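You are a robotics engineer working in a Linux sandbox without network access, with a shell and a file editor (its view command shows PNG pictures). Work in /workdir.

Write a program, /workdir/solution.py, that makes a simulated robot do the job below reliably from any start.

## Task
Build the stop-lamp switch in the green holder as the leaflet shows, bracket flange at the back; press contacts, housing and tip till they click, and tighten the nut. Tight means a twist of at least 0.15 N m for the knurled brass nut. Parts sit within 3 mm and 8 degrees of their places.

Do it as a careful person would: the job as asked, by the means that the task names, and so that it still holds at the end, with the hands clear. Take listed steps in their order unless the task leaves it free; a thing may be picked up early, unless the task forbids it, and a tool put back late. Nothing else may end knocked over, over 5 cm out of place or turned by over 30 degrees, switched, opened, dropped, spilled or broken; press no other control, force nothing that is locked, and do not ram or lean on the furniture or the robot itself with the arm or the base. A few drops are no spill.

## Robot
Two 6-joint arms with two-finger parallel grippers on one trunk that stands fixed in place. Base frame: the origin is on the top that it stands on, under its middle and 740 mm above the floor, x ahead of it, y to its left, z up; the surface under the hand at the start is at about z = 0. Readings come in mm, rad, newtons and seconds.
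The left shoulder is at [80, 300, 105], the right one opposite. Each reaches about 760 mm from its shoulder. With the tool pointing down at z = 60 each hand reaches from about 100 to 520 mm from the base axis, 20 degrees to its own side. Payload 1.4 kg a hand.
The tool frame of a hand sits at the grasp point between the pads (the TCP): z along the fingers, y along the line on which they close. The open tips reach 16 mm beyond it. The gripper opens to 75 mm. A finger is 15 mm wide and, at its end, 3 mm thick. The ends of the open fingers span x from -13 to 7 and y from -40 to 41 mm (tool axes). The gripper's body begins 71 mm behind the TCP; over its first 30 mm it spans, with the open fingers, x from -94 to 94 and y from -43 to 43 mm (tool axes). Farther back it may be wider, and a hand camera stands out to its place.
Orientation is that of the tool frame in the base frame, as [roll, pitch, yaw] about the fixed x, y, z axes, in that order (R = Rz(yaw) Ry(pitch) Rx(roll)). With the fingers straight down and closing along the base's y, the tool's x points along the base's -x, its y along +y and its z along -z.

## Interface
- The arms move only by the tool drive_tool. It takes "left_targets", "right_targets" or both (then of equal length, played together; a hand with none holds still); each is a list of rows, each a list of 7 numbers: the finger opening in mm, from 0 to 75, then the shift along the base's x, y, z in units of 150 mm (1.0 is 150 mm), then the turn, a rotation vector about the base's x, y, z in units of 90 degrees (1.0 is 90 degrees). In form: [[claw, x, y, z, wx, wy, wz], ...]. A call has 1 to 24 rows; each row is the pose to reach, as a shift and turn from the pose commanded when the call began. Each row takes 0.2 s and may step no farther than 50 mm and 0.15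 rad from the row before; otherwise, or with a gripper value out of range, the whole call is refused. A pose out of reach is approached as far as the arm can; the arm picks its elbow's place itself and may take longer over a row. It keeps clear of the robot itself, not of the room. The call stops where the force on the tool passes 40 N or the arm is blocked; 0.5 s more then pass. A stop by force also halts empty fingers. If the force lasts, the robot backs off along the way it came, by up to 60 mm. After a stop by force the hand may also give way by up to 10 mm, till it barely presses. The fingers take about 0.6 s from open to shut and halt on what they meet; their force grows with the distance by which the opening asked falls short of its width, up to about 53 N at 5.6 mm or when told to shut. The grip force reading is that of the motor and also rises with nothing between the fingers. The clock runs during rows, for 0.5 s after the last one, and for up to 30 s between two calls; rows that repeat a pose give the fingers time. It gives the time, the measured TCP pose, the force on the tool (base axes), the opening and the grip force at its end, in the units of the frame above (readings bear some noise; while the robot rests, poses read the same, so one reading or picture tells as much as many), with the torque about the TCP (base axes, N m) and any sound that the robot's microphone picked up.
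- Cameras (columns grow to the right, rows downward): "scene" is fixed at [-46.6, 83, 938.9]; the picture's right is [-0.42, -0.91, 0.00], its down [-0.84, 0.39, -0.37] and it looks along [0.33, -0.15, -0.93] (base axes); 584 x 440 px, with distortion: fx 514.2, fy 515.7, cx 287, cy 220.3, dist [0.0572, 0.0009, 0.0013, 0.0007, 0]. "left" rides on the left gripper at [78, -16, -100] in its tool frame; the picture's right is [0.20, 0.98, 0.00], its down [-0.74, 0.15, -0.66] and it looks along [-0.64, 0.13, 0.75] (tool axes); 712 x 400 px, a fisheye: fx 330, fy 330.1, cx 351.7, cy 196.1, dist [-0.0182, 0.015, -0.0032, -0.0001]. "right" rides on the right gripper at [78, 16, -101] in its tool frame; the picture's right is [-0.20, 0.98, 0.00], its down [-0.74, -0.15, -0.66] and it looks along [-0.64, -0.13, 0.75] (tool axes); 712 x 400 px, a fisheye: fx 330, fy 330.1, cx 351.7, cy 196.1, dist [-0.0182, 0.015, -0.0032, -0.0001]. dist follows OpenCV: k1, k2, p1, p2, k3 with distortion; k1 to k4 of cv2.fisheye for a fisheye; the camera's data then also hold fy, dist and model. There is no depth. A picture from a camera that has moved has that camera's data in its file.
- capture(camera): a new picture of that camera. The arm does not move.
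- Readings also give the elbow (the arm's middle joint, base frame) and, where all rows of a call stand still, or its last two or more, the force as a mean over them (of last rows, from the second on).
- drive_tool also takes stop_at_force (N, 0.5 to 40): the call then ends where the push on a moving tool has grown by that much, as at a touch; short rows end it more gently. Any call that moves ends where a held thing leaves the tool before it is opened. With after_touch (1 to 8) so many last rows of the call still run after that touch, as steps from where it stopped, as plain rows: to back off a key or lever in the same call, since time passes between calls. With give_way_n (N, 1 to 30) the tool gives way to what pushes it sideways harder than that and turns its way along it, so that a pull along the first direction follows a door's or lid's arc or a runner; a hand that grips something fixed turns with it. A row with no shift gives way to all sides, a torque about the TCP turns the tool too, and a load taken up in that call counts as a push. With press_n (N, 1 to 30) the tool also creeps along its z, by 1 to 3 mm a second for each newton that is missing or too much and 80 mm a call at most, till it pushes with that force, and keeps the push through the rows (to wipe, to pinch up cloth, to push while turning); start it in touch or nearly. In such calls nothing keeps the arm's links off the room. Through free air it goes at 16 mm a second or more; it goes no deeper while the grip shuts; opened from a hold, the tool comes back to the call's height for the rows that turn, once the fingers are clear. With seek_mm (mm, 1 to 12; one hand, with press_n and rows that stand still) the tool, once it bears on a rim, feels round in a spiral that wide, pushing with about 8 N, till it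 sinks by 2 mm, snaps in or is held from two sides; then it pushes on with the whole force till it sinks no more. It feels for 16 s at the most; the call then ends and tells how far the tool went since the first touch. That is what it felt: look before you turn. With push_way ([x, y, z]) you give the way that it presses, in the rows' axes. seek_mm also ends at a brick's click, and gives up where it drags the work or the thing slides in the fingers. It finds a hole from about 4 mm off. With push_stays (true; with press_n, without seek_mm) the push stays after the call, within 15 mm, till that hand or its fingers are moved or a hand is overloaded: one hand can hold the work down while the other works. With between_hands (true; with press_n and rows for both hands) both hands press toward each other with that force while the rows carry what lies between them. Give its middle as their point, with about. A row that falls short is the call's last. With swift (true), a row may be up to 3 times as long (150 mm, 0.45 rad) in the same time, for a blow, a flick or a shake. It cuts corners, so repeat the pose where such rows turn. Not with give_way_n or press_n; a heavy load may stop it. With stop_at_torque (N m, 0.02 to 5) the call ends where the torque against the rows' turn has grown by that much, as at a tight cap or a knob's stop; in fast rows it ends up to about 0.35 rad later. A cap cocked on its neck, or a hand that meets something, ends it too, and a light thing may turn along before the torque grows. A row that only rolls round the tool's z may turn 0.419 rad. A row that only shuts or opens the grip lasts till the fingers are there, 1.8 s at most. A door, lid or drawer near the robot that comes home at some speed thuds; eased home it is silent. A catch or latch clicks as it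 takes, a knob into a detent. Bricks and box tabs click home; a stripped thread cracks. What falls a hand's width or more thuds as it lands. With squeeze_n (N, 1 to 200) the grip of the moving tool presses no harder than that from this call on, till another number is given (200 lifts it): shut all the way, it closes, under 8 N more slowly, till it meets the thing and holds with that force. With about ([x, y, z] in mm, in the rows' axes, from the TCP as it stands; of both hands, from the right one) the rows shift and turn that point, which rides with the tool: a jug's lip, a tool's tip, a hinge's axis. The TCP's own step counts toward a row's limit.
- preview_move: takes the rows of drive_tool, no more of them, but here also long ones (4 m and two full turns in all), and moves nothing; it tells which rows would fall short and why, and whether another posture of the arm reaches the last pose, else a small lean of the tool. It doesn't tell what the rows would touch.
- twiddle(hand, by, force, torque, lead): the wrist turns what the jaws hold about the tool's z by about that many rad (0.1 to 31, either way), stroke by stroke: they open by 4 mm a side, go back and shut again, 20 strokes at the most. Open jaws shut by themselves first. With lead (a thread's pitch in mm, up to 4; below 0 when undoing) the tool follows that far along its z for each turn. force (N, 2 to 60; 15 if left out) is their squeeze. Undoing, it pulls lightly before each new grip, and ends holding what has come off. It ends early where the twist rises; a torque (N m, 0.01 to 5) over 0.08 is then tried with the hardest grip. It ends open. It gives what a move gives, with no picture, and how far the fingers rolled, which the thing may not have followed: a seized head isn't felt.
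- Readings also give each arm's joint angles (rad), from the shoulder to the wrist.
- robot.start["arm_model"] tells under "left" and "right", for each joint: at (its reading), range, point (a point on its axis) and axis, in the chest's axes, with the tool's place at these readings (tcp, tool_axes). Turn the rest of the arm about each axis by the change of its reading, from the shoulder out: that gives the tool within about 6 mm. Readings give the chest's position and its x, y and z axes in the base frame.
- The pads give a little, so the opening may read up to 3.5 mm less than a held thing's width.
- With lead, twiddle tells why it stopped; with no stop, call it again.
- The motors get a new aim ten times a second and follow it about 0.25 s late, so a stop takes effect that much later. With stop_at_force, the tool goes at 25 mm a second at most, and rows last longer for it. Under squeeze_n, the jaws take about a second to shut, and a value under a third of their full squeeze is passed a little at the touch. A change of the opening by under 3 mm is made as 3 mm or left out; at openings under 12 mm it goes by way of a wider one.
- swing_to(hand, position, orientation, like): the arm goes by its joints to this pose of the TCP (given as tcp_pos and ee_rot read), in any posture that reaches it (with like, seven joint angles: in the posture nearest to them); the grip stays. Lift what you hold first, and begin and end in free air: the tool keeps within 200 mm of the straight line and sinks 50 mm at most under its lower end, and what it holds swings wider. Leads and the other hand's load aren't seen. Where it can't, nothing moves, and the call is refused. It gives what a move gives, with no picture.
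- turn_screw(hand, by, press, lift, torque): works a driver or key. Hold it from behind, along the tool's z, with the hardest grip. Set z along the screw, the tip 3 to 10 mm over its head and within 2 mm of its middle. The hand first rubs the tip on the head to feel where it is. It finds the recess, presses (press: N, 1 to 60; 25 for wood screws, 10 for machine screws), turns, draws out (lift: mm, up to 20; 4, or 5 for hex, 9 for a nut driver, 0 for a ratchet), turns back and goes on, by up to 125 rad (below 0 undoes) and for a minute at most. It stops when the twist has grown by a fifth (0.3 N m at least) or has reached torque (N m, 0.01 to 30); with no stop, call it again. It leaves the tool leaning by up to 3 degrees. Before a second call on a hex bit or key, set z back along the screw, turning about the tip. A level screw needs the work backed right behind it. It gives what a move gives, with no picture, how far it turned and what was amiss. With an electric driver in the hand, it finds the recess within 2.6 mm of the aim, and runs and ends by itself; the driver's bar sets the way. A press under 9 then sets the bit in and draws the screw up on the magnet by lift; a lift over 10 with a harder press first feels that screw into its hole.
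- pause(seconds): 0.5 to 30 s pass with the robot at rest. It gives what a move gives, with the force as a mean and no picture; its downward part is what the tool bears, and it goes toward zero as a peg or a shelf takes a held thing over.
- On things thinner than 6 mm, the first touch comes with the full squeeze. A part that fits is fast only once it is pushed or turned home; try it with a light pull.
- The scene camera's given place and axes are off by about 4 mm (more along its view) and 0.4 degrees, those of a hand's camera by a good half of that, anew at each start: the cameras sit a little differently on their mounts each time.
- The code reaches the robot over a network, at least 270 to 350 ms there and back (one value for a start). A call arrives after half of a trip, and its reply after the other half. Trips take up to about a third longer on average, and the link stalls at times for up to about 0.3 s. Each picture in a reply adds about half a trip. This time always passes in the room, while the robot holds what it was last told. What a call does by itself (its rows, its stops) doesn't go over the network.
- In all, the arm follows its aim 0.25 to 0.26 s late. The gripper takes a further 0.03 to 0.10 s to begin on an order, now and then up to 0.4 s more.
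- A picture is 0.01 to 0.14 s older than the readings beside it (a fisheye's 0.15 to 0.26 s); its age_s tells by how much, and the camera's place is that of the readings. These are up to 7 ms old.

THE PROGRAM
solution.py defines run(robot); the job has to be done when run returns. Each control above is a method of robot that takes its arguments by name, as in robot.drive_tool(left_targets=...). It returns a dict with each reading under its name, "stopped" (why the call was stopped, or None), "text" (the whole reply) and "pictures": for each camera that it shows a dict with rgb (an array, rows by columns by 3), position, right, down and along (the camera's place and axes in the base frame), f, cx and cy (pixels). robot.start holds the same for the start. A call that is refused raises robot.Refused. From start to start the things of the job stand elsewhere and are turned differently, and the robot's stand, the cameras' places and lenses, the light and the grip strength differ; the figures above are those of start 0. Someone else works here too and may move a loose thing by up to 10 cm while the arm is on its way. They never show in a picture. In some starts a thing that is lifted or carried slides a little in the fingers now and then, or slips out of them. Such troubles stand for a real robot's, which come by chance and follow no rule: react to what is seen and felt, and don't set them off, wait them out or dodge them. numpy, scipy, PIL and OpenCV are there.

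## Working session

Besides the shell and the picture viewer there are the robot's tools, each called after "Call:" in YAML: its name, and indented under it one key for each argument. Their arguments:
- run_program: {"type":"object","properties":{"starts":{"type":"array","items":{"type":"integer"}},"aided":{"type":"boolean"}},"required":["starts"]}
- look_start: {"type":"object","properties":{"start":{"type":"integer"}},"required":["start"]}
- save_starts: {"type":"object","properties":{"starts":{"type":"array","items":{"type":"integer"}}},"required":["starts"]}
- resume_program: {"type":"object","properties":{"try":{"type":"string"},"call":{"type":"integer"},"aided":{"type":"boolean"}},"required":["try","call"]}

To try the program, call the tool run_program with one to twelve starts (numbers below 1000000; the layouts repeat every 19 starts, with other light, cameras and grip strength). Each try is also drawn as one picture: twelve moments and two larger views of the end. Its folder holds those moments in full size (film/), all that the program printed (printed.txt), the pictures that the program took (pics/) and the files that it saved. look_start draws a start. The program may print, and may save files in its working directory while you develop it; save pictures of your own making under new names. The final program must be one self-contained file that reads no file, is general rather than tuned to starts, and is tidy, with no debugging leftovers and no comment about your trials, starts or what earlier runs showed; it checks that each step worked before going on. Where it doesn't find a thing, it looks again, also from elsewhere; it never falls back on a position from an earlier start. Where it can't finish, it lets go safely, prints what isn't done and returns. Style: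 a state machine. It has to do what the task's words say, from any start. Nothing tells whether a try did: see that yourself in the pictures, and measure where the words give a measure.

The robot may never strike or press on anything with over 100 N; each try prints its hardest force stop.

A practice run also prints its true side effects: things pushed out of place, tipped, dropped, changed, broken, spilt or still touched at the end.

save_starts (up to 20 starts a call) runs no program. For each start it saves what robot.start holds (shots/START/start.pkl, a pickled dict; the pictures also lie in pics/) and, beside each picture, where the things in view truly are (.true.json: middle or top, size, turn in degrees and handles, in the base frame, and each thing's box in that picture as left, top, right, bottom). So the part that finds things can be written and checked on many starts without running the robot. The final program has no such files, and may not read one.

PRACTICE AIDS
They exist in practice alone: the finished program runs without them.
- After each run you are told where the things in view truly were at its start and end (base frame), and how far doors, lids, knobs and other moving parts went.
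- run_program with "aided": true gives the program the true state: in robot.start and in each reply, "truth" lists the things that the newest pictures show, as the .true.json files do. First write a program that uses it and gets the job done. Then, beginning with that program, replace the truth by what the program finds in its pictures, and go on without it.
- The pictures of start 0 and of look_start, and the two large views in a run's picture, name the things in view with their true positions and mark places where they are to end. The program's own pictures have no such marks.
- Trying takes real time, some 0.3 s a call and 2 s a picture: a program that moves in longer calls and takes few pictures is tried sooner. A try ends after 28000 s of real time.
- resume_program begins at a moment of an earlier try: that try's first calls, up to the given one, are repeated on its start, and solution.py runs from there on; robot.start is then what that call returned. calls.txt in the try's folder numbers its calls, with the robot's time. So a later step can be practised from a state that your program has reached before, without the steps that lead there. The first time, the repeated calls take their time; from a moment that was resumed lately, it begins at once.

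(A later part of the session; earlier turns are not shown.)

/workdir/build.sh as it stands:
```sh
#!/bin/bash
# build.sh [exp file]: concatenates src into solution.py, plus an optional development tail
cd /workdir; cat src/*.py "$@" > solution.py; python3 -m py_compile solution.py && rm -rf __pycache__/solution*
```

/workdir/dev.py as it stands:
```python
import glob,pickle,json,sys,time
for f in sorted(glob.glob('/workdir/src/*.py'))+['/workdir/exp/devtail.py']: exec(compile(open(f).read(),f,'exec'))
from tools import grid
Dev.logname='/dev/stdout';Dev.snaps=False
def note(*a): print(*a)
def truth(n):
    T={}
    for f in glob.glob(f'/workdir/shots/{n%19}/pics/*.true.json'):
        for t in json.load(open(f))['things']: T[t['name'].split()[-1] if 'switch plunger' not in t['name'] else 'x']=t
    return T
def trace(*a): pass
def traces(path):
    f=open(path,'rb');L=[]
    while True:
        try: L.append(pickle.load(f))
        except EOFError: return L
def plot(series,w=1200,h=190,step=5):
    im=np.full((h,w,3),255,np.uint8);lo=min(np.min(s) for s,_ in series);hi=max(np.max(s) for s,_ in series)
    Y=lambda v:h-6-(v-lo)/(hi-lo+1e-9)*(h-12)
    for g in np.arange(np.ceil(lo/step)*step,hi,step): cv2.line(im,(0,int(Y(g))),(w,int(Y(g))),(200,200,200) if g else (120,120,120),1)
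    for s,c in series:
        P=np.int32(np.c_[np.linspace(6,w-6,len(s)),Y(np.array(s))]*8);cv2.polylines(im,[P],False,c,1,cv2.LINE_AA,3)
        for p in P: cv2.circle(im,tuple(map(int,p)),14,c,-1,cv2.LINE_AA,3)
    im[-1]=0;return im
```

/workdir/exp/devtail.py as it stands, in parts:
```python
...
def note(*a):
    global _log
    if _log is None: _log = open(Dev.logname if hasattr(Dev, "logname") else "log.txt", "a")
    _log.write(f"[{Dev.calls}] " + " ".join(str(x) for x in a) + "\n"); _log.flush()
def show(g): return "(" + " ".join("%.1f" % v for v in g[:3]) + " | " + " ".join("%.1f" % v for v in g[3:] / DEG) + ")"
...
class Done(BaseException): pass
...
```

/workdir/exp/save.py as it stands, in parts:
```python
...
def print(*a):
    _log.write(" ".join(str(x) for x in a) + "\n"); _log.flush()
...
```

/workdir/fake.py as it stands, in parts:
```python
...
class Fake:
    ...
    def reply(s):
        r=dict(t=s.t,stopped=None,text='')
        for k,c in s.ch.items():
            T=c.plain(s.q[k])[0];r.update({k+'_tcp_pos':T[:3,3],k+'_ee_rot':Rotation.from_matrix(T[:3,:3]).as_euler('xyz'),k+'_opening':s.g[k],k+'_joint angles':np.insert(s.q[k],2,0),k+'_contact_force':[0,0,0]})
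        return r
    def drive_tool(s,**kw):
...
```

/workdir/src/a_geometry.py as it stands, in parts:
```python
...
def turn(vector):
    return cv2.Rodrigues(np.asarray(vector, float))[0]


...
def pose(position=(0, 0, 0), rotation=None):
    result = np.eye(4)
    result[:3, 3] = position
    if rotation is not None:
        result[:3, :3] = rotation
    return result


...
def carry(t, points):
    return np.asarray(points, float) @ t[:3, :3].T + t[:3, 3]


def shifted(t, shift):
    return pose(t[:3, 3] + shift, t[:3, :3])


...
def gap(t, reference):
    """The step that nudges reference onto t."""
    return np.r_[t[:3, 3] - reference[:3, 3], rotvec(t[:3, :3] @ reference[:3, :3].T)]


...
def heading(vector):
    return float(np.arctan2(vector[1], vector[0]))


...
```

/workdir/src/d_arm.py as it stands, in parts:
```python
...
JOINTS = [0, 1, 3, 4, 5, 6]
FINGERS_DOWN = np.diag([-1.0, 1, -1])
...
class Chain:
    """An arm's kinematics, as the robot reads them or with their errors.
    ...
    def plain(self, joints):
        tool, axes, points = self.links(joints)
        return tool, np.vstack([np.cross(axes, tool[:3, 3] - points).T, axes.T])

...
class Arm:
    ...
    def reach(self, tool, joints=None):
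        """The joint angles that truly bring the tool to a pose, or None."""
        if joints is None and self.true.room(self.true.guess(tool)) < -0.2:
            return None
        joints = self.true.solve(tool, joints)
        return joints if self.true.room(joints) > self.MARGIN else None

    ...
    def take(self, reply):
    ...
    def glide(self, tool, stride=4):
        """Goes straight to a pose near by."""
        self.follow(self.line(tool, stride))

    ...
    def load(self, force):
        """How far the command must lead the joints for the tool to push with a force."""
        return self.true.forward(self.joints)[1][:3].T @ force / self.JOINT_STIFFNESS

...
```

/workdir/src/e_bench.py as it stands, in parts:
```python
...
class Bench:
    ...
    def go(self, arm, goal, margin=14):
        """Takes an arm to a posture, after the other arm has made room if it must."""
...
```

View /workdir/v/a.png

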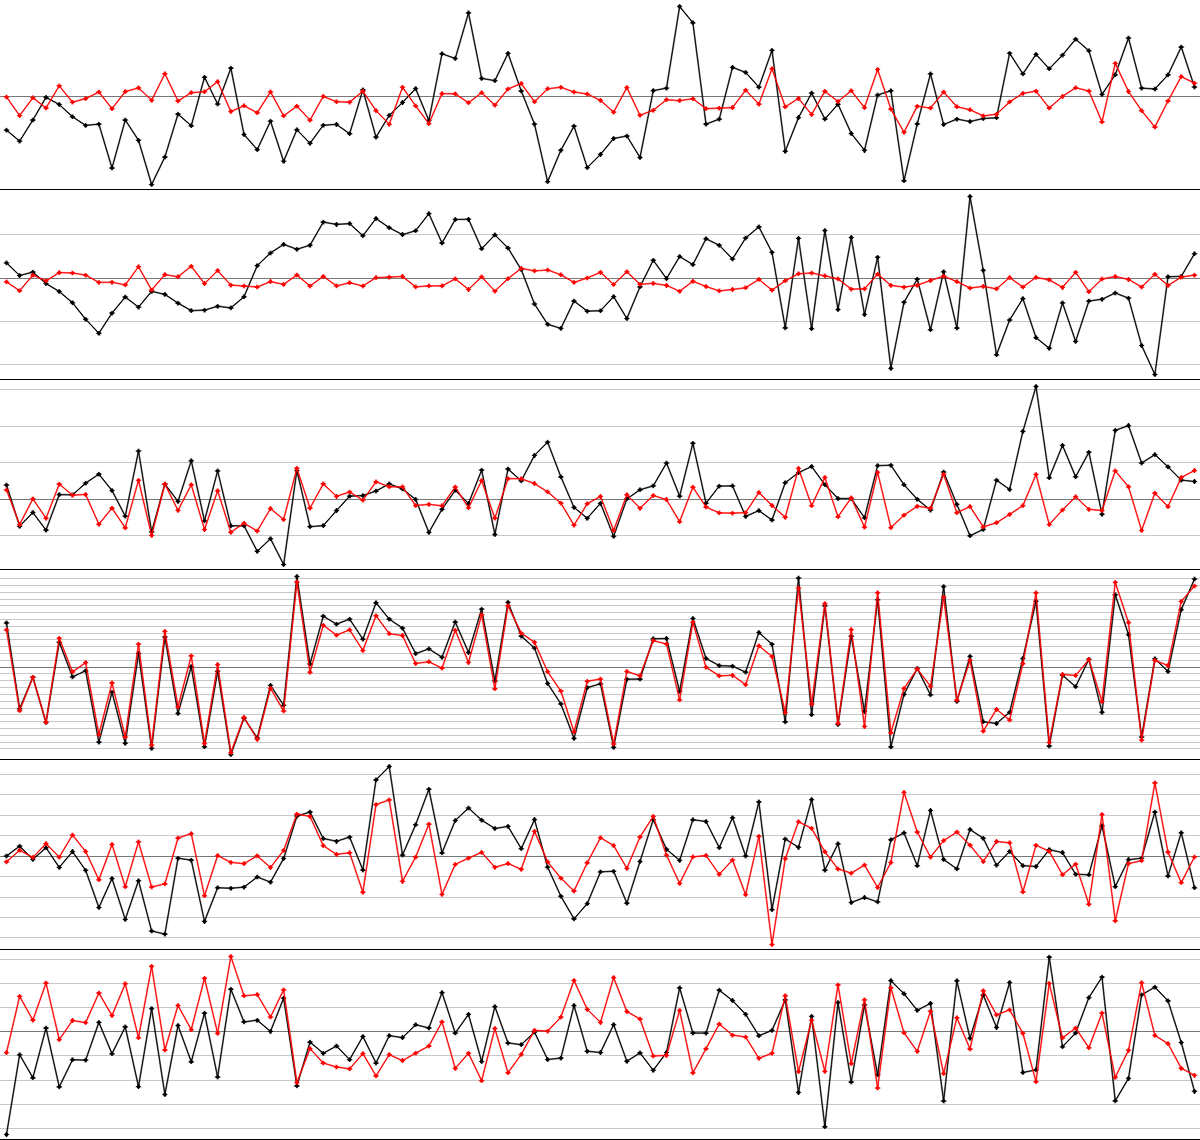

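```bash
cd /workdir && cat > exp/cfg.py <<'EOF'
resume = "/workdir/runs/007_start0/ck/0068_base_find.pkl"
def hook(job):
    b = job.bench; a = b.right
    T = b.holder @ pose([0, 0, 100], FINGERS_DOWN @ turn(Z * 1.0)); q = a.reach(T)
    b.go(a, q); a.glide(shifted(T, -6 * Z))
    def raw(tag, rows, n, **kw):
        last = a.tool; out = []
        for k in range(n):
            a.take(b.robot.drive_tool(right_targets=[[14.0, *(np.array(r[:3]) / 150), *(np.array(r[3:] or (0, 0, 0)) / (np.pi / 2))] for r in rows], **kw))
            now = a.tool; out.append(show(gap(now, last))); last = now
        note(tag, "t", a.reply["t"]); note("   ", *out)
    raw("tiny", [(0, 0, -0.01)], 8)
    raw("z.2", [(0, 0, -0.2)], 10)
    raw("z1", [(0, 0, -1)], 8)
    raw("z1 still", [(0, 0, -1)] * 6, 8)
    raw("z1 stop", [(0, 0, -1)] * 2, 8, stop_at_force=35)
    raw("z1 ramp", [(0, 0, -(i + 1) / 6) for i in range(6)], 8)
    raw("x.2", [(0.2, 0, 0)], 14)
    raw("there and back", [(0.5, 0, 0), (0, 0, 0)], 6)
    note(a.take(b.robot.pause(seconds=1))["right_tcp_pos"], a.take(b.robot.pause(seconds=1))["right_tcp_pos"])
    raise Done()
EOF
./build.sh exp/devtail.py
```

```text
(no output)
```

Call:
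resume_program:
  try: "007_start0"
  call: 68

```text
start 0: the program ran to its end; ended at 224 s after 74 calls; force stops 0; side effects: none; picture: runs/009_start0/film.png
truly, at the start (base frame, mm): white terminal base middle [326.0, 42.0, 14.0], turned -48.0 degrees; steel spring middle [312.0, -24.0, 7.0], turned 172.0 degrees; yellow slider middle [349.0, -142.0, 8.0], turned -131.0 degrees; black plunger middle [297.0, -14.0, 20.0], turned -107.0 degrees; pedal bracket middle [216.0, -108.0, 2.0], turned 18.0 degrees; steel washer middle [265.0, -223.0, 6.0], turned -98.0 degrees; blue switch housing middle [300.0, -320.0, 26.0], turned 179.0 degrees; knurled brass nut middle [157.0, -307.0, 5.0], turned -72.0 degrees; red rubber tip middle [428.0, -273.0, 6.0], turned 157.0 degrees; fifth switch plunger middle [405.0, 286.0, 31.0], slid to 0.0 (shut 0.0, open 8.0); white door switch middle [402.0, 287.0, 8.0], turned -20.0 degrees; sixth switch plunger middle [406.0, 225.0, 31.0], slid to 0.0 (shut 0.0, open 8.0); third switch plunger middle [325.0, 286.0, 31.0], slid to 0.0 (shut 0.0, open 8.0); white door switch middle [402.0, 224.0, 8.0], turned 7.0 degrees; white door switch middle [322.0, 287.0, 8.0], turned -20.0 degrees; fourth switch plunger middle [326.0, 224.0, 31.0], slid to 0.0 (shut 0.0, open 8.0)
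truly, at the end (base frame, mm): white terminal base middle [326.0, 42.0, 14.0], turned -48.0 degrees; steel spring middle [312.0, -24.0, 7.0], turned 172.0 degrees; yellow slider middle [349.0, -142.0, 8.0], turned -131.0 degrees; black plunger middle [297.0, -14.0, 20.0], turned -107.0 degrees; pedal bracket middle [216.0, -108.0, 2.0], turned 18.0 degrees; steel washer middle [265.0, -223.0, 6.0], turned -98.0 degrees; brass contact middle [263.0, 97.0, 20.0], turned -90.0 degrees; blue switch housing middle [300.0, -320.0, 26.0], turned 179.0 degrees; knurled brass nut middle [157.0, -307.0, 5.0], turned -72.0 degrees; red rubber tip middle [428.0, -273.0, 6.0], turned 157.0 degrees; first switch plunger middle [246.0, 289.0, 31.0], slid to 0.0 (shut 0.0, open 8.0); white door switch middle [242.0, 289.0, 8.0], turned 13.0 degrees; third switch plunger middle [325.0, 286.0, 31.0], slid to 0.0 (shut 0.0, open 8.0); white door switch middle [322.0, 287.0, 8.0], turned -20.0 degrees; second switch plunger middle [246.0, 224.0, 31.0], slid to 0.0 (shut 0.0, open 8.0); white door switch middle [242.0, 224.0, 8.0], turned 1.0 degrees
truly, parts that move: fifth switch plunger slides from 0 (shut) to 8 (open) mm: 0 at the start, 0 to 0 on the way, 0 at the end; sixth switch plunger slides from 0 (shut) to 8 (open) mm: 0 at the start, 0 to 0 on the way, 0 at the end; third switch plunger slides from 0 (shut) to 8 (open) mm: 0 at the start, 0 to 0 on the way, 0 at the end; fourth switch plunger slides from 0 (shut) to 8 (open) mm: 0 at the start, 0 to 0 on the way, 0 at the end; first switch plunger slides from 0 (shut) to 8 (open) mm: 0 at the start, 0 to 0 on the way, 0 at the end; second switch plunger slides from 0 (shut) to 8 (open) mm: 0 at the start, 0 to 0 on the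 way, 0 at the end
```

```bash
cd /workdir; cat runs/009_start0/log.txt
```

```text
[78] tiny t 134.7
[78]     (-0.0 -0.0 -0.0 | 0.0 -0.0 -0.0) (0.0 0.0 0.0 | 0.0 0.0 0.0) (0.0 0.0 0.0 | 0.0 0.0 0.0) (0.0 0.0 0.0 | 0.0 0.0 0.0) (-0.1 -0.1 -0.0 | 0.0 0.0 0.0) (0.0 0.0 0.0 | 0.0 0.0 0.0) (0.0 0.0 0.0 | 0.0 0.0 0.0) (0.0 0.0 0.0 | 0.0 0.0 0.0)
[88] z.2 t 145.4
[88]     (-0.2 -0.1 -0.2 | -0.0 0.0 0.0) (0.0 0.0 0.0 | 0.0 0.0 -0.0) (0.0 0.0 0.0 | 0.0 0.0 0.0) (0.5 0.3 -0.1 | 0.1 -0.1 -0.0) (0.3 0.4 0.0 | 0.1 -0.1 -0.0) (-0.6 -0.5 -0.7 | -0.1 0.1 0.0) (0.0 -0.0 0.3 | 0.0 -0.0 -0.1) (-0.0 -0.0 -0.0 | -0.0 -0.0 0.0) (0.0 0.0 0.0 | 0.0 0.0 0.0) (0.4 0.1 -0.4 | 0.0 0.0 -0.0)
[96] z1 t 154.0
[96]     (-0.4 0.1 -0.8 | -0.0 0.0 0.1) (0.1 0.4 -0.7 | 0.1 -0.1 0.1) (-0.1 -0.7 -1.7 | -0.1 0.1 -0.1) (0.1 -0.6 -1.2 | -0.0 -0.0 -0.1) (0.4 1.0 0.1 | 0.2 -0.1 0.1) (-0.7 -0.5 -1.8 | -0.1 0.1 0.0) (-0.2 0.6 -0.5 | 0.0 -0.1 0.1) (-0.4 -0.2 -0.9 | -0.0 0.0 -0.0)
[104] z1 still t 170.8
[104]     (-0.2 -0.8 -2.2 | -0.1 0.1 -0.1) (0.3 0.1 -0.1 | 0.1 -0.1 -0.1) (0.5 0.4 -0.6 | 0.0 -0.1 -0.0) (0.0 0.2 -1.2 | 0.1 -0.1 -0.0) (0.3 -0.2 -0.8 | 0.0 -0.0 -0.1) (-0.5 0.4 -0.3 | -0.0 0.0 0.1) (0.5 -0.1 -2.2 | 0.0 -0.0 -0.1) (-0.3 0.4 -0.3 | -0.0 0.0 0.1)
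[112] z1 stop t 181.0
[112]     (0.5 -0.5 -0.8 | 0.0 -0.0 -0.1) (-0.3 0.4 -1.2 | 0.0 0.0 0.1) (0.1 -0.8 -1.6 | -0.1 0.1 -0.1) (0.3 0.5 -1.1 | 0.1 -0.0 0.1) (0.8 -0.2 -0.4 | 0.1 -0.1 -0.1) (-0.7 -0.0 -1.3 | -0.0 0.1 0.1) (-0.6 -0.2 -0.7 | -0.1 0.1 0.0) (0.2 0.6 -0.8 | 0.1 -0.1 0.1)
[120] z1 ramp t 197.5
[120]     (-0.2 -0.1 -0.2 | -0.0 0.0 -0.0) (-0.0 -0.7 -1.7 | 0.0 0.0 -0.1) (-0.3 0.5 -0.6 | -0.0 0.0 0.1) (0.8 -0.3 -1.0 | 0.0 -0.0 -0.1) (-0.5 0.6 -1.7 | -0.0 -0.0 0.1) (0.2 -0.8 -0.3 | -0.0 0.0 -0.1) (-0.7 0.3 -1.3 | -0.0 -0.0 0.1) (1.1 -0.6 -1.4 | 0.0 -0.0 -0.2)
[134] x.2 t 212.7
[134]     (-0.2 -0.2 -0.3 | -0.0 0.0 0.0) (0.0 0.0 0.0 | 0.0 0.0 0.0) (-0.0 -0.0 -0.0 | -0.0 -0.0 0.0) (0.0 -0.0 -0.0 | -0.0 0.0 0.0) (0.4 0.2 0.0 | 0.0 -0.0 -0.0) (0.0 0.0 0.0 | 0.0 0.0 -0.0) (0.1 0.1 0.0 | -0.0 -0.0 -0.0) (0.0 0.0 0.0 | 0.0 0.0 0.0) (0.3 0.3 -0.2 | -0.0 0.0 0.0) (0.0 -0.0 -0.3 | -0.0 0.0 0.0) (0.1 0.1 0.1 | 0.0 0.0 -0.0) (0.0 0.0 0.0 | 0.0 -0.0 -0.0) (0.3 0.1 0.1 | 0.0 -0.0 -0.0) (0.3 0.2 0.2 | 0.0 -0.0 -0.0)
[140] there and back t 220.5
[140]     (1.6 0.5 -0.0 | 0.0 -0.1 -0.1) (0.5 -0.1 0.3 | 0.0 -0.0 -0.1) (-0.3 -0.3 -0.3 | -0.0 0.0 0.0) (0.2 0.1 -0.0 | -0.0 -0.0 -0.0) (-0.3 0.4 -0.1 | -0.0 0.0 0.1) (0.0 0.0 0.0 | 0.0 0.0 0.0)
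[142] [322.6, -76.1, 63.4] [322.6, -76.1, 63.4]
```

```bash
cd /workdir && cat > t3.py <<'EOF'
from dev import *
L=pickle.load(open('runs/006_start0/L.pkl','rb'))
st=pickle.load(open('shots/0/start.pkl','rb'));ch=Chain(st,'right')
for l in L:
    if 'vis' in l and l['tag'] in('settle','delta','dither','down'):
        A=np.array(l['reply']['right_joint angles'])[JOINTS];tip=lambda q:carry(ch.plain(q)[0],16*Z)
        c=tip(l['cmd']);print(l['tag'],'vis',(tip(l['vis'])-c).round(1),'ang',(tip(A)-c).round(1),'tcp',(tip(2*l['read']-A)-c).round(1),'pic',(tip(l['read2'])-c).round(1))
EOF
python3 t3.py
```

```text
settle vis [-2.   1.8  2.1] ang [-1.5  1.2  2.5] tcp [-1.7  1.1  2.2] pic [-2.1  1.5  1.3]
settle vis [-2.6  0.3  1.1] ang [-2.  -0.2  1.5] tcp [-2.4 -0.3  1.3] pic [-2.9  0.3  0.7]
settle vis [-2.3  0.9  1.2] ang [-1.6  0.3  1.8] tcp [-1.8  0.4  2. ] pic [-2.5  0.6  0.5]
settle vis [-1.6  1.1  1.6] ang [-1.4  0.8  2. ] tcp [-1.6  0.7  1.9] pic [-2.   0.9  0.8]
settle vis [-2.5  1.7  2.4] ang [-2.   1.   2.3] tcp [-2.1  1.2  2.7] pic [-2.5  1.2  1.5]
settle vis [-3.2  0.6  0.3] ang [-2.1 -0.2  1. ] tcp [-2.8  0.   0.6] pic [-3.2  0.2 -0.4]
delta vis [-2.1  1.8  1.4] ang [-1.6  1.2  1.8] tcp [-1.6  1.3  1.7] pic [-2.3  1.6  0.6]
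delta vis [-2.1  1.3  1.9] ang [-1.9  0.8  2. ] tcp [-1.9  0.8  1.9] pic [-2.2  1.1  1.1]
delta vis [-2.3  1.7  2.1] ang [-1.8  1.2  2.6] tcp [-2.   1.   2.4] pic [-2.1  1.3  1.3]
delta vis [-2.   1.6  1.9] ang [-1.2  0.9  1.9] tcp [-1.6  1.   2. ] pic [-2.3  1.3  0.9]
delta vis [-2.8  1.4  2.3] ang [-2.3  1.   2.8] tcp [-2.4  0.7  2.4] pic [-2.8  1.1  1.5]
delta vis [-1.9  1.8  1.4] ang [-1.5  0.8  1.6] tcp [-1.4  1.2  1.8] pic [-2.   1.4  0.7]
dither vis [-0.4 -0.8 -1.2] ang [-0.7 -0.2 -0.1] tcp [-0.9 -0.4 -0.4] pic [-1.4 -0.4 -1.5]
dither vis [ 0.1  0.1 -0.3] ang [-0.2 -0.2  0. ] tcp [-0.1  0.3  0.2] pic [-0.5  0.4 -0.7]
dither vis [ 0.5 -0.7 -1. ] ang [-0.2 -0.4 -0.1] tcp [ 0.  -0.2 -0.2] pic [-0.5  0.  -1.1]
dither vis [ 1.6  0.5 -0.2] ang [1.5 0.1 0.2] tcp [1.2 0.1 0.1] pic [ 0.9  0.4 -0.5]
dither vis [ 0.1  0.2 -1. ] ang [-0.2 -0.2 -0.1] tcp [-0.3 -0.  -0.2] pic [-0.6  0.3 -1.1]
settle vis [-3.   1.8  1.7] ang [-2.5  1.4  1.9] tcp [-2.3  1.3  1.8] pic [-2.9  1.5  1.1]
down vis [-2.1  1.8  1.9] ang [-2.1  1.5  2.4] tcp [-2.1  1.   2. ] pic [-2.3  1.7  1.3]
down vis [-2.   1.7  1.9] ang [-2.4  1.4  2.1] tcp [-2.3  1.5  1.9] pic [-2.4  1.7  1.2]
down vis [-1.8  1.9  1.9] ang [-2.3  1.4  1.8] tcp [-1.9  1.6  2. ] pic [-2.2  1.9  1. ]
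down vis [-2.3  1.4  2.2] ang [-1.9  0.8  2.8] tcp [-2.2  0.6  2.4] pic [-2.8  1.1  1.6]
down vis [-1.1  1.6  1.8] ang [-1.3  1.2  2. ] tcp [-1.3  1.1  2. ] pic [-1.5  1.4  1.2]
```

```bash
cd /workdir && cat > exp/cfg.py <<'EOF'
resume = "/workdir/runs/007_start0/ck/0068_base_find.pkl"
def hook(job):
    b = job.bench; a = b.right
    T = b.holder @ pose([0, 0, 122], FINGERS_DOWN @ turn(Z * 1.0)); q = a.reach(T)
    b.go(a, q); a.glide(shifted(T, -6 * Z)); r = turn(-Z * heading(T[:3, 3] - a.base))
    def raw(tag, rows, n, **kw):
        first = a.tool; out = []
        for k in range(n):
            a.take(b.robot.drive_tool(right_targets=[[14.0, *(np.array(r[:3]) / 150), *(np.array(r[3:] or (0, 0, 0)) / (np.pi / 2))] for r in rows], **kw))
            out.append(r @ (carry(a.tool, 16 * Z) - carry(first, 16 * Z)))
        note(tag, "t", a.reply["t"])
        for j in range(3): note("   ", " ".join("%.1f" % v for v in np.array(out)[:, j]))
    raw("z.15", [(0, 0, -0.15)], 36)
    raw("z.3", [(0, 0, -0.3)], 24)
    raw("z.45", [(0, 0, -0.45)], 20)
    raw("z.7", [(0, 0, -0.7)], 12)
    raw("press", [(0, 0, 0)], 6, press_n=2, push_way=[0, 0, -1])
    note(a.reply["text"][-300:])
    raise Done()
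EOF
./build.sh exp/devtail.py
```

```text
(no output)
```

Call:
resume_program:
  try: "007_start0"
  call: 68

```text
start 0: the program ran to its end; ended at 231 s after 100 calls; force stops 0; side effects: none; picture: runs/010_start0/film.png
truly, at the start (base frame, mm): white terminal base middle [326.0, 42.0, 14.0], turned -48.0 degrees; steel spring middle [312.0, -24.0, 7.0], turned 172.0 degrees; yellow slider middle [349.0, -142.0, 8.0], turned -131.0 degrees; black plunger middle [297.0, -14.0, 20.0], turned -107.0 degrees; pedal bracket middle [216.0, -108.0, 2.0], turned 18.0 degrees; steel washer middle [265.0, -223.0, 6.0], turned -98.0 degrees; blue switch housing middle [300.0, -320.0, 26.0], turned 179.0 degrees; knurled brass nut middle [157.0, -307.0, 5.0], turned -72.0 degrees; red rubber tip middle [428.0, -273.0, 6.0], turned 157.0 degrees; fifth switch plunger middle [405.0, 286.0, 31.0], slid to 0.0 (shut 0.0, open 8.0); white door switch middle [402.0, 287.0, 8.0], turned -20.0 degrees; sixth switch plunger middle [406.0, 225.0, 31.0], slid to 0.0 (shut 0.0, open 8.0); third switch plunger middle [325.0, 286.0, 31.0], slid to 0.0 (shut 0.0, open 8.0); white door switch middle [402.0, 224.0, 8.0], turned 7.0 degrees; white door switch middle [322.0, 287.0, 8.0], turned -20.0 degrees; fourth switch plunger middle [326.0, 224.0, 31.0], slid to 0.0 (shut 0.0, open 8.0)
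truly, at the end (base frame, mm): white terminal base middle [326.0, 42.0, 14.0], turned -48.0 degrees; steel spring middle [312.0, -24.0, 7.0], turned 172.0 degrees; yellow slider middle [349.0, -142.0, 8.0], turned -131.0 degrees; black plunger middle [297.0, -14.0, 20.0], turned -107.0 degrees; pedal bracket middle [216.0, -108.0, 2.0], turned 18.0 degrees; steel washer middle [265.0, -223.0, 6.0], turned -98.0 degrees; brass contact middle [263.0, 97.0, 20.0], turned -90.0 degrees; brass contact middle [263.0, 59.0, 20.0], turned -90.0 degrees; blue switch housing middle [300.0, -320.0, 26.0], turned 179.0 degrees; knurled brass nut middle [157.0, -307.0, 5.0], turned -72.0 degrees; first switch plunger middle [246.0, 289.0, 31.0], slid to 0.0 (shut 0.0, open 8.0); white door switch middle [242.0, 289.0, 8.0], turned 13.0 degrees; third switch plunger middle [325.0, 286.0, 31.0], slid to 0.0 (shut 0.0, open 8.0); white door switch middle [322.0, 287.0, 8.0], turned -20.0 degrees; second switch plunger middle [246.0, 224.0, 31.0], slid to 0.0 (shut 0.0, open 8.0); white door switch middle [242.0, 224.0, 8.0], turned 1.0 degrees
truly, parts that move: fifth switch plunger slides from 0 (shut) to 8 (open) mm: 0 at the start, 0 to 0 on the way, 0 at the end; sixth switch plunger slides from 0 (shut) to 8 (open) mm: 0 at the start, 0 to 0 on the way, 0 at the end; third switch plunger slides from 0 (shut) to 8 (open) mm: 0 at the start, 0 to 0 on the way, 0 at the end; fourth switch plunger slides from 0 (shut) to 8 (open) mm: 0 at the start, 0 to 0 on the way, 0 at the end; first switch plunger slides from 0 (shut) to 8 (open) mm: 0 at the start, 0 to 0 on the way, 0 at the end; second switch plunger slides from 0 (shut) to 8 (open) mm: 0 at the start, 0 to 0 on the way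, 0 at the end
```

```bash
cd /workdir; cat runs/010_start0/log.txt
```

```text
[106] z.15 t 164.8
[106]     0.3 0.3 0.4 0.4 0.4 0.4 0.4 0.4 0.4 0.4 0.4 0.4 0.4 0.4 0.4 0.4 0.4 0.5 0.5 0.7 0.8 0.6 0.6 -0.4 0.2 0.2 0.2 0.2 0.2 0.1 0.1 0.1 0.3 0.4 0.4 0.4
[106]     0.5 0.5 0.8 0.8 0.6 0.6 0.7 1.1 0.1 0.1 0.1 0.1 0.7 0.7 0.7 0.7 0.7 0.5 0.5 0.5 0.7 0.7 0.7 0.8 0.8 0.8 0.5 0.4 0.4 0.5 0.5 0.5 1.1 0.9 0.9 0.9
[106]     -0.0 0.0 -0.0 -0.0 -0.0 -0.0 -0.0 -0.8 -0.8 -0.8 -0.8 -0.8 -0.9 -0.8 -0.8 -0.8 -0.8 -0.9 -0.9 -0.9 -0.9 -1.0 -1.0 -1.5 -1.9 -2.0 -2.0 -2.0 -2.0 -2.0 -2.0 -2.0 -2.2 -2.3 -2.3 -2.3
[130] z.3 t 190.4
[130]     0.9 0.6 0.6 0.1 0.3 0.3 0.2 0.2 0.2 -0.0 0.1 0.1 -0.6 -0.4 -0.0 -0.2 -0.1 -0.0 -0.0 -0.1 -0.1 -0.7 -0.3 -0.3
[130]     -0.1 -0.1 -0.1 -0.2 -0.2 -0.2 -0.2 -0.2 -0.2 -0.8 -0.1 -0.1 0.0 0.0 0.5 -0.0 -0.4 -0.4 0.2 0.2 0.2 -0.5 0.2 0.2
[130]     -0.4 -0.7 -0.7 -1.5 -1.5 -1.5 -1.6 -1.6 -1.7 -2.6 -2.7 -2.7 -4.4 -4.5 -4.4 -5.2 -5.2 -5.2 -5.2 -5.2 -5.3 -6.6 -7.5 -7.5
[150] z.45 t 211.9
[150]     -0.0 -0.1 0.4 0.1 0.4 0.8 0.5 0.7 0.3 0.6 0.6 0.9 1.0 0.9 -0.6 -0.2 -0.6 -0.4 -0.3 -0.2
[150]     -0.0 -0.0 -0.1 -0.0 -0.1 -0.2 -0.8 -0.2 -0.0 -0.0 -0.0 -0.2 -0.2 -0.7 0.5 0.4 -0.2 -0.6 0.4 -0.2
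[150]     -0.0 -0.1 -0.5 -1.2 -1.3 -1.3 -2.7 -2.8 -4.0 -4.1 -4.1 -5.0 -5.1 -5.5 -7.5 -7.6 -8.4 -8.4 -8.9 -9.7
[162] z.7 t 224.9
[162]     0.3 1.1 1.2 0.7 0.4 -0.1 0.2 0.6 0.2 -0.4 0.1 -0.0
[162]     0.6 0.1 0.5 0.6 0.6 0.1 -0.0 -0.1 -0.6 -0.3 0.7 0.1
[162]     -0.1 -0.7 -0.9 -1.9 -2.2 -3.6 -3.7 -3.7 -4.9 -6.6 -6.7 -7.1
[168] press t 231.3
[168]     -0.2 0.0 -0.4 -0.3 0.1 -0.9
[168]     0.2 -0.6 0.1 -0.5 -0.4 0.2
[168]     -1.4 -1.8 -3.0 -3.9 -4.0 -5.6
[168] g: 13.9
right_gripper_force: 0.1
right_joint angles: [0.574, 0.225, 0.0, 1.735, 1.154, 1.555, 1.623]
right_elbow: [126.0, -257.1, 361.9]
right joints allow a turn about the tool's z of: [0.349, -3.84]
chest position: [-0.1, -0.1, 104.9]
chest axes: [[1.0, 0.0, 0.0], [0.0, 1.0, 0.0], [0.0, 0.0, 1.0]]
```

```bash
cd /workdir && ls && wc -l src/* exp/devtail.py dev.py && cat build.sh
```

```text
__pycache__
bak
build.sh
cal1.pkl
cal1.py
cal2.py
cal3.py
cal4.py
cal5.py
dev.py
ed.py
exp
fake.py
finger.pkl
kin.py
pics
runs
sheet.py
shots
solution.py
src
start0
t.py
t2.py
t3.py
tools.py
v
views.pkl
   218 src/a_geometry.py
   325 src/b_vision.py
   211 src/c_models.py
   331 src/d_arm.py
   251 src/e_bench.py
   223 src/f_find.py
   190 src/g_plan.py
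    57 src/h_setup.py
   393 src/i_job.py
   100 exp/devtail.py
    24 dev.py
  2323 total
#!/bin/bash
# build.sh [exp file]: concatenates src into solution.py, plus an optional development tail
cd /workdir; cat src/*.py "$@" > solution.py; python3 -m py_compile solution.py && rm -rf __pycache__/solution*
```

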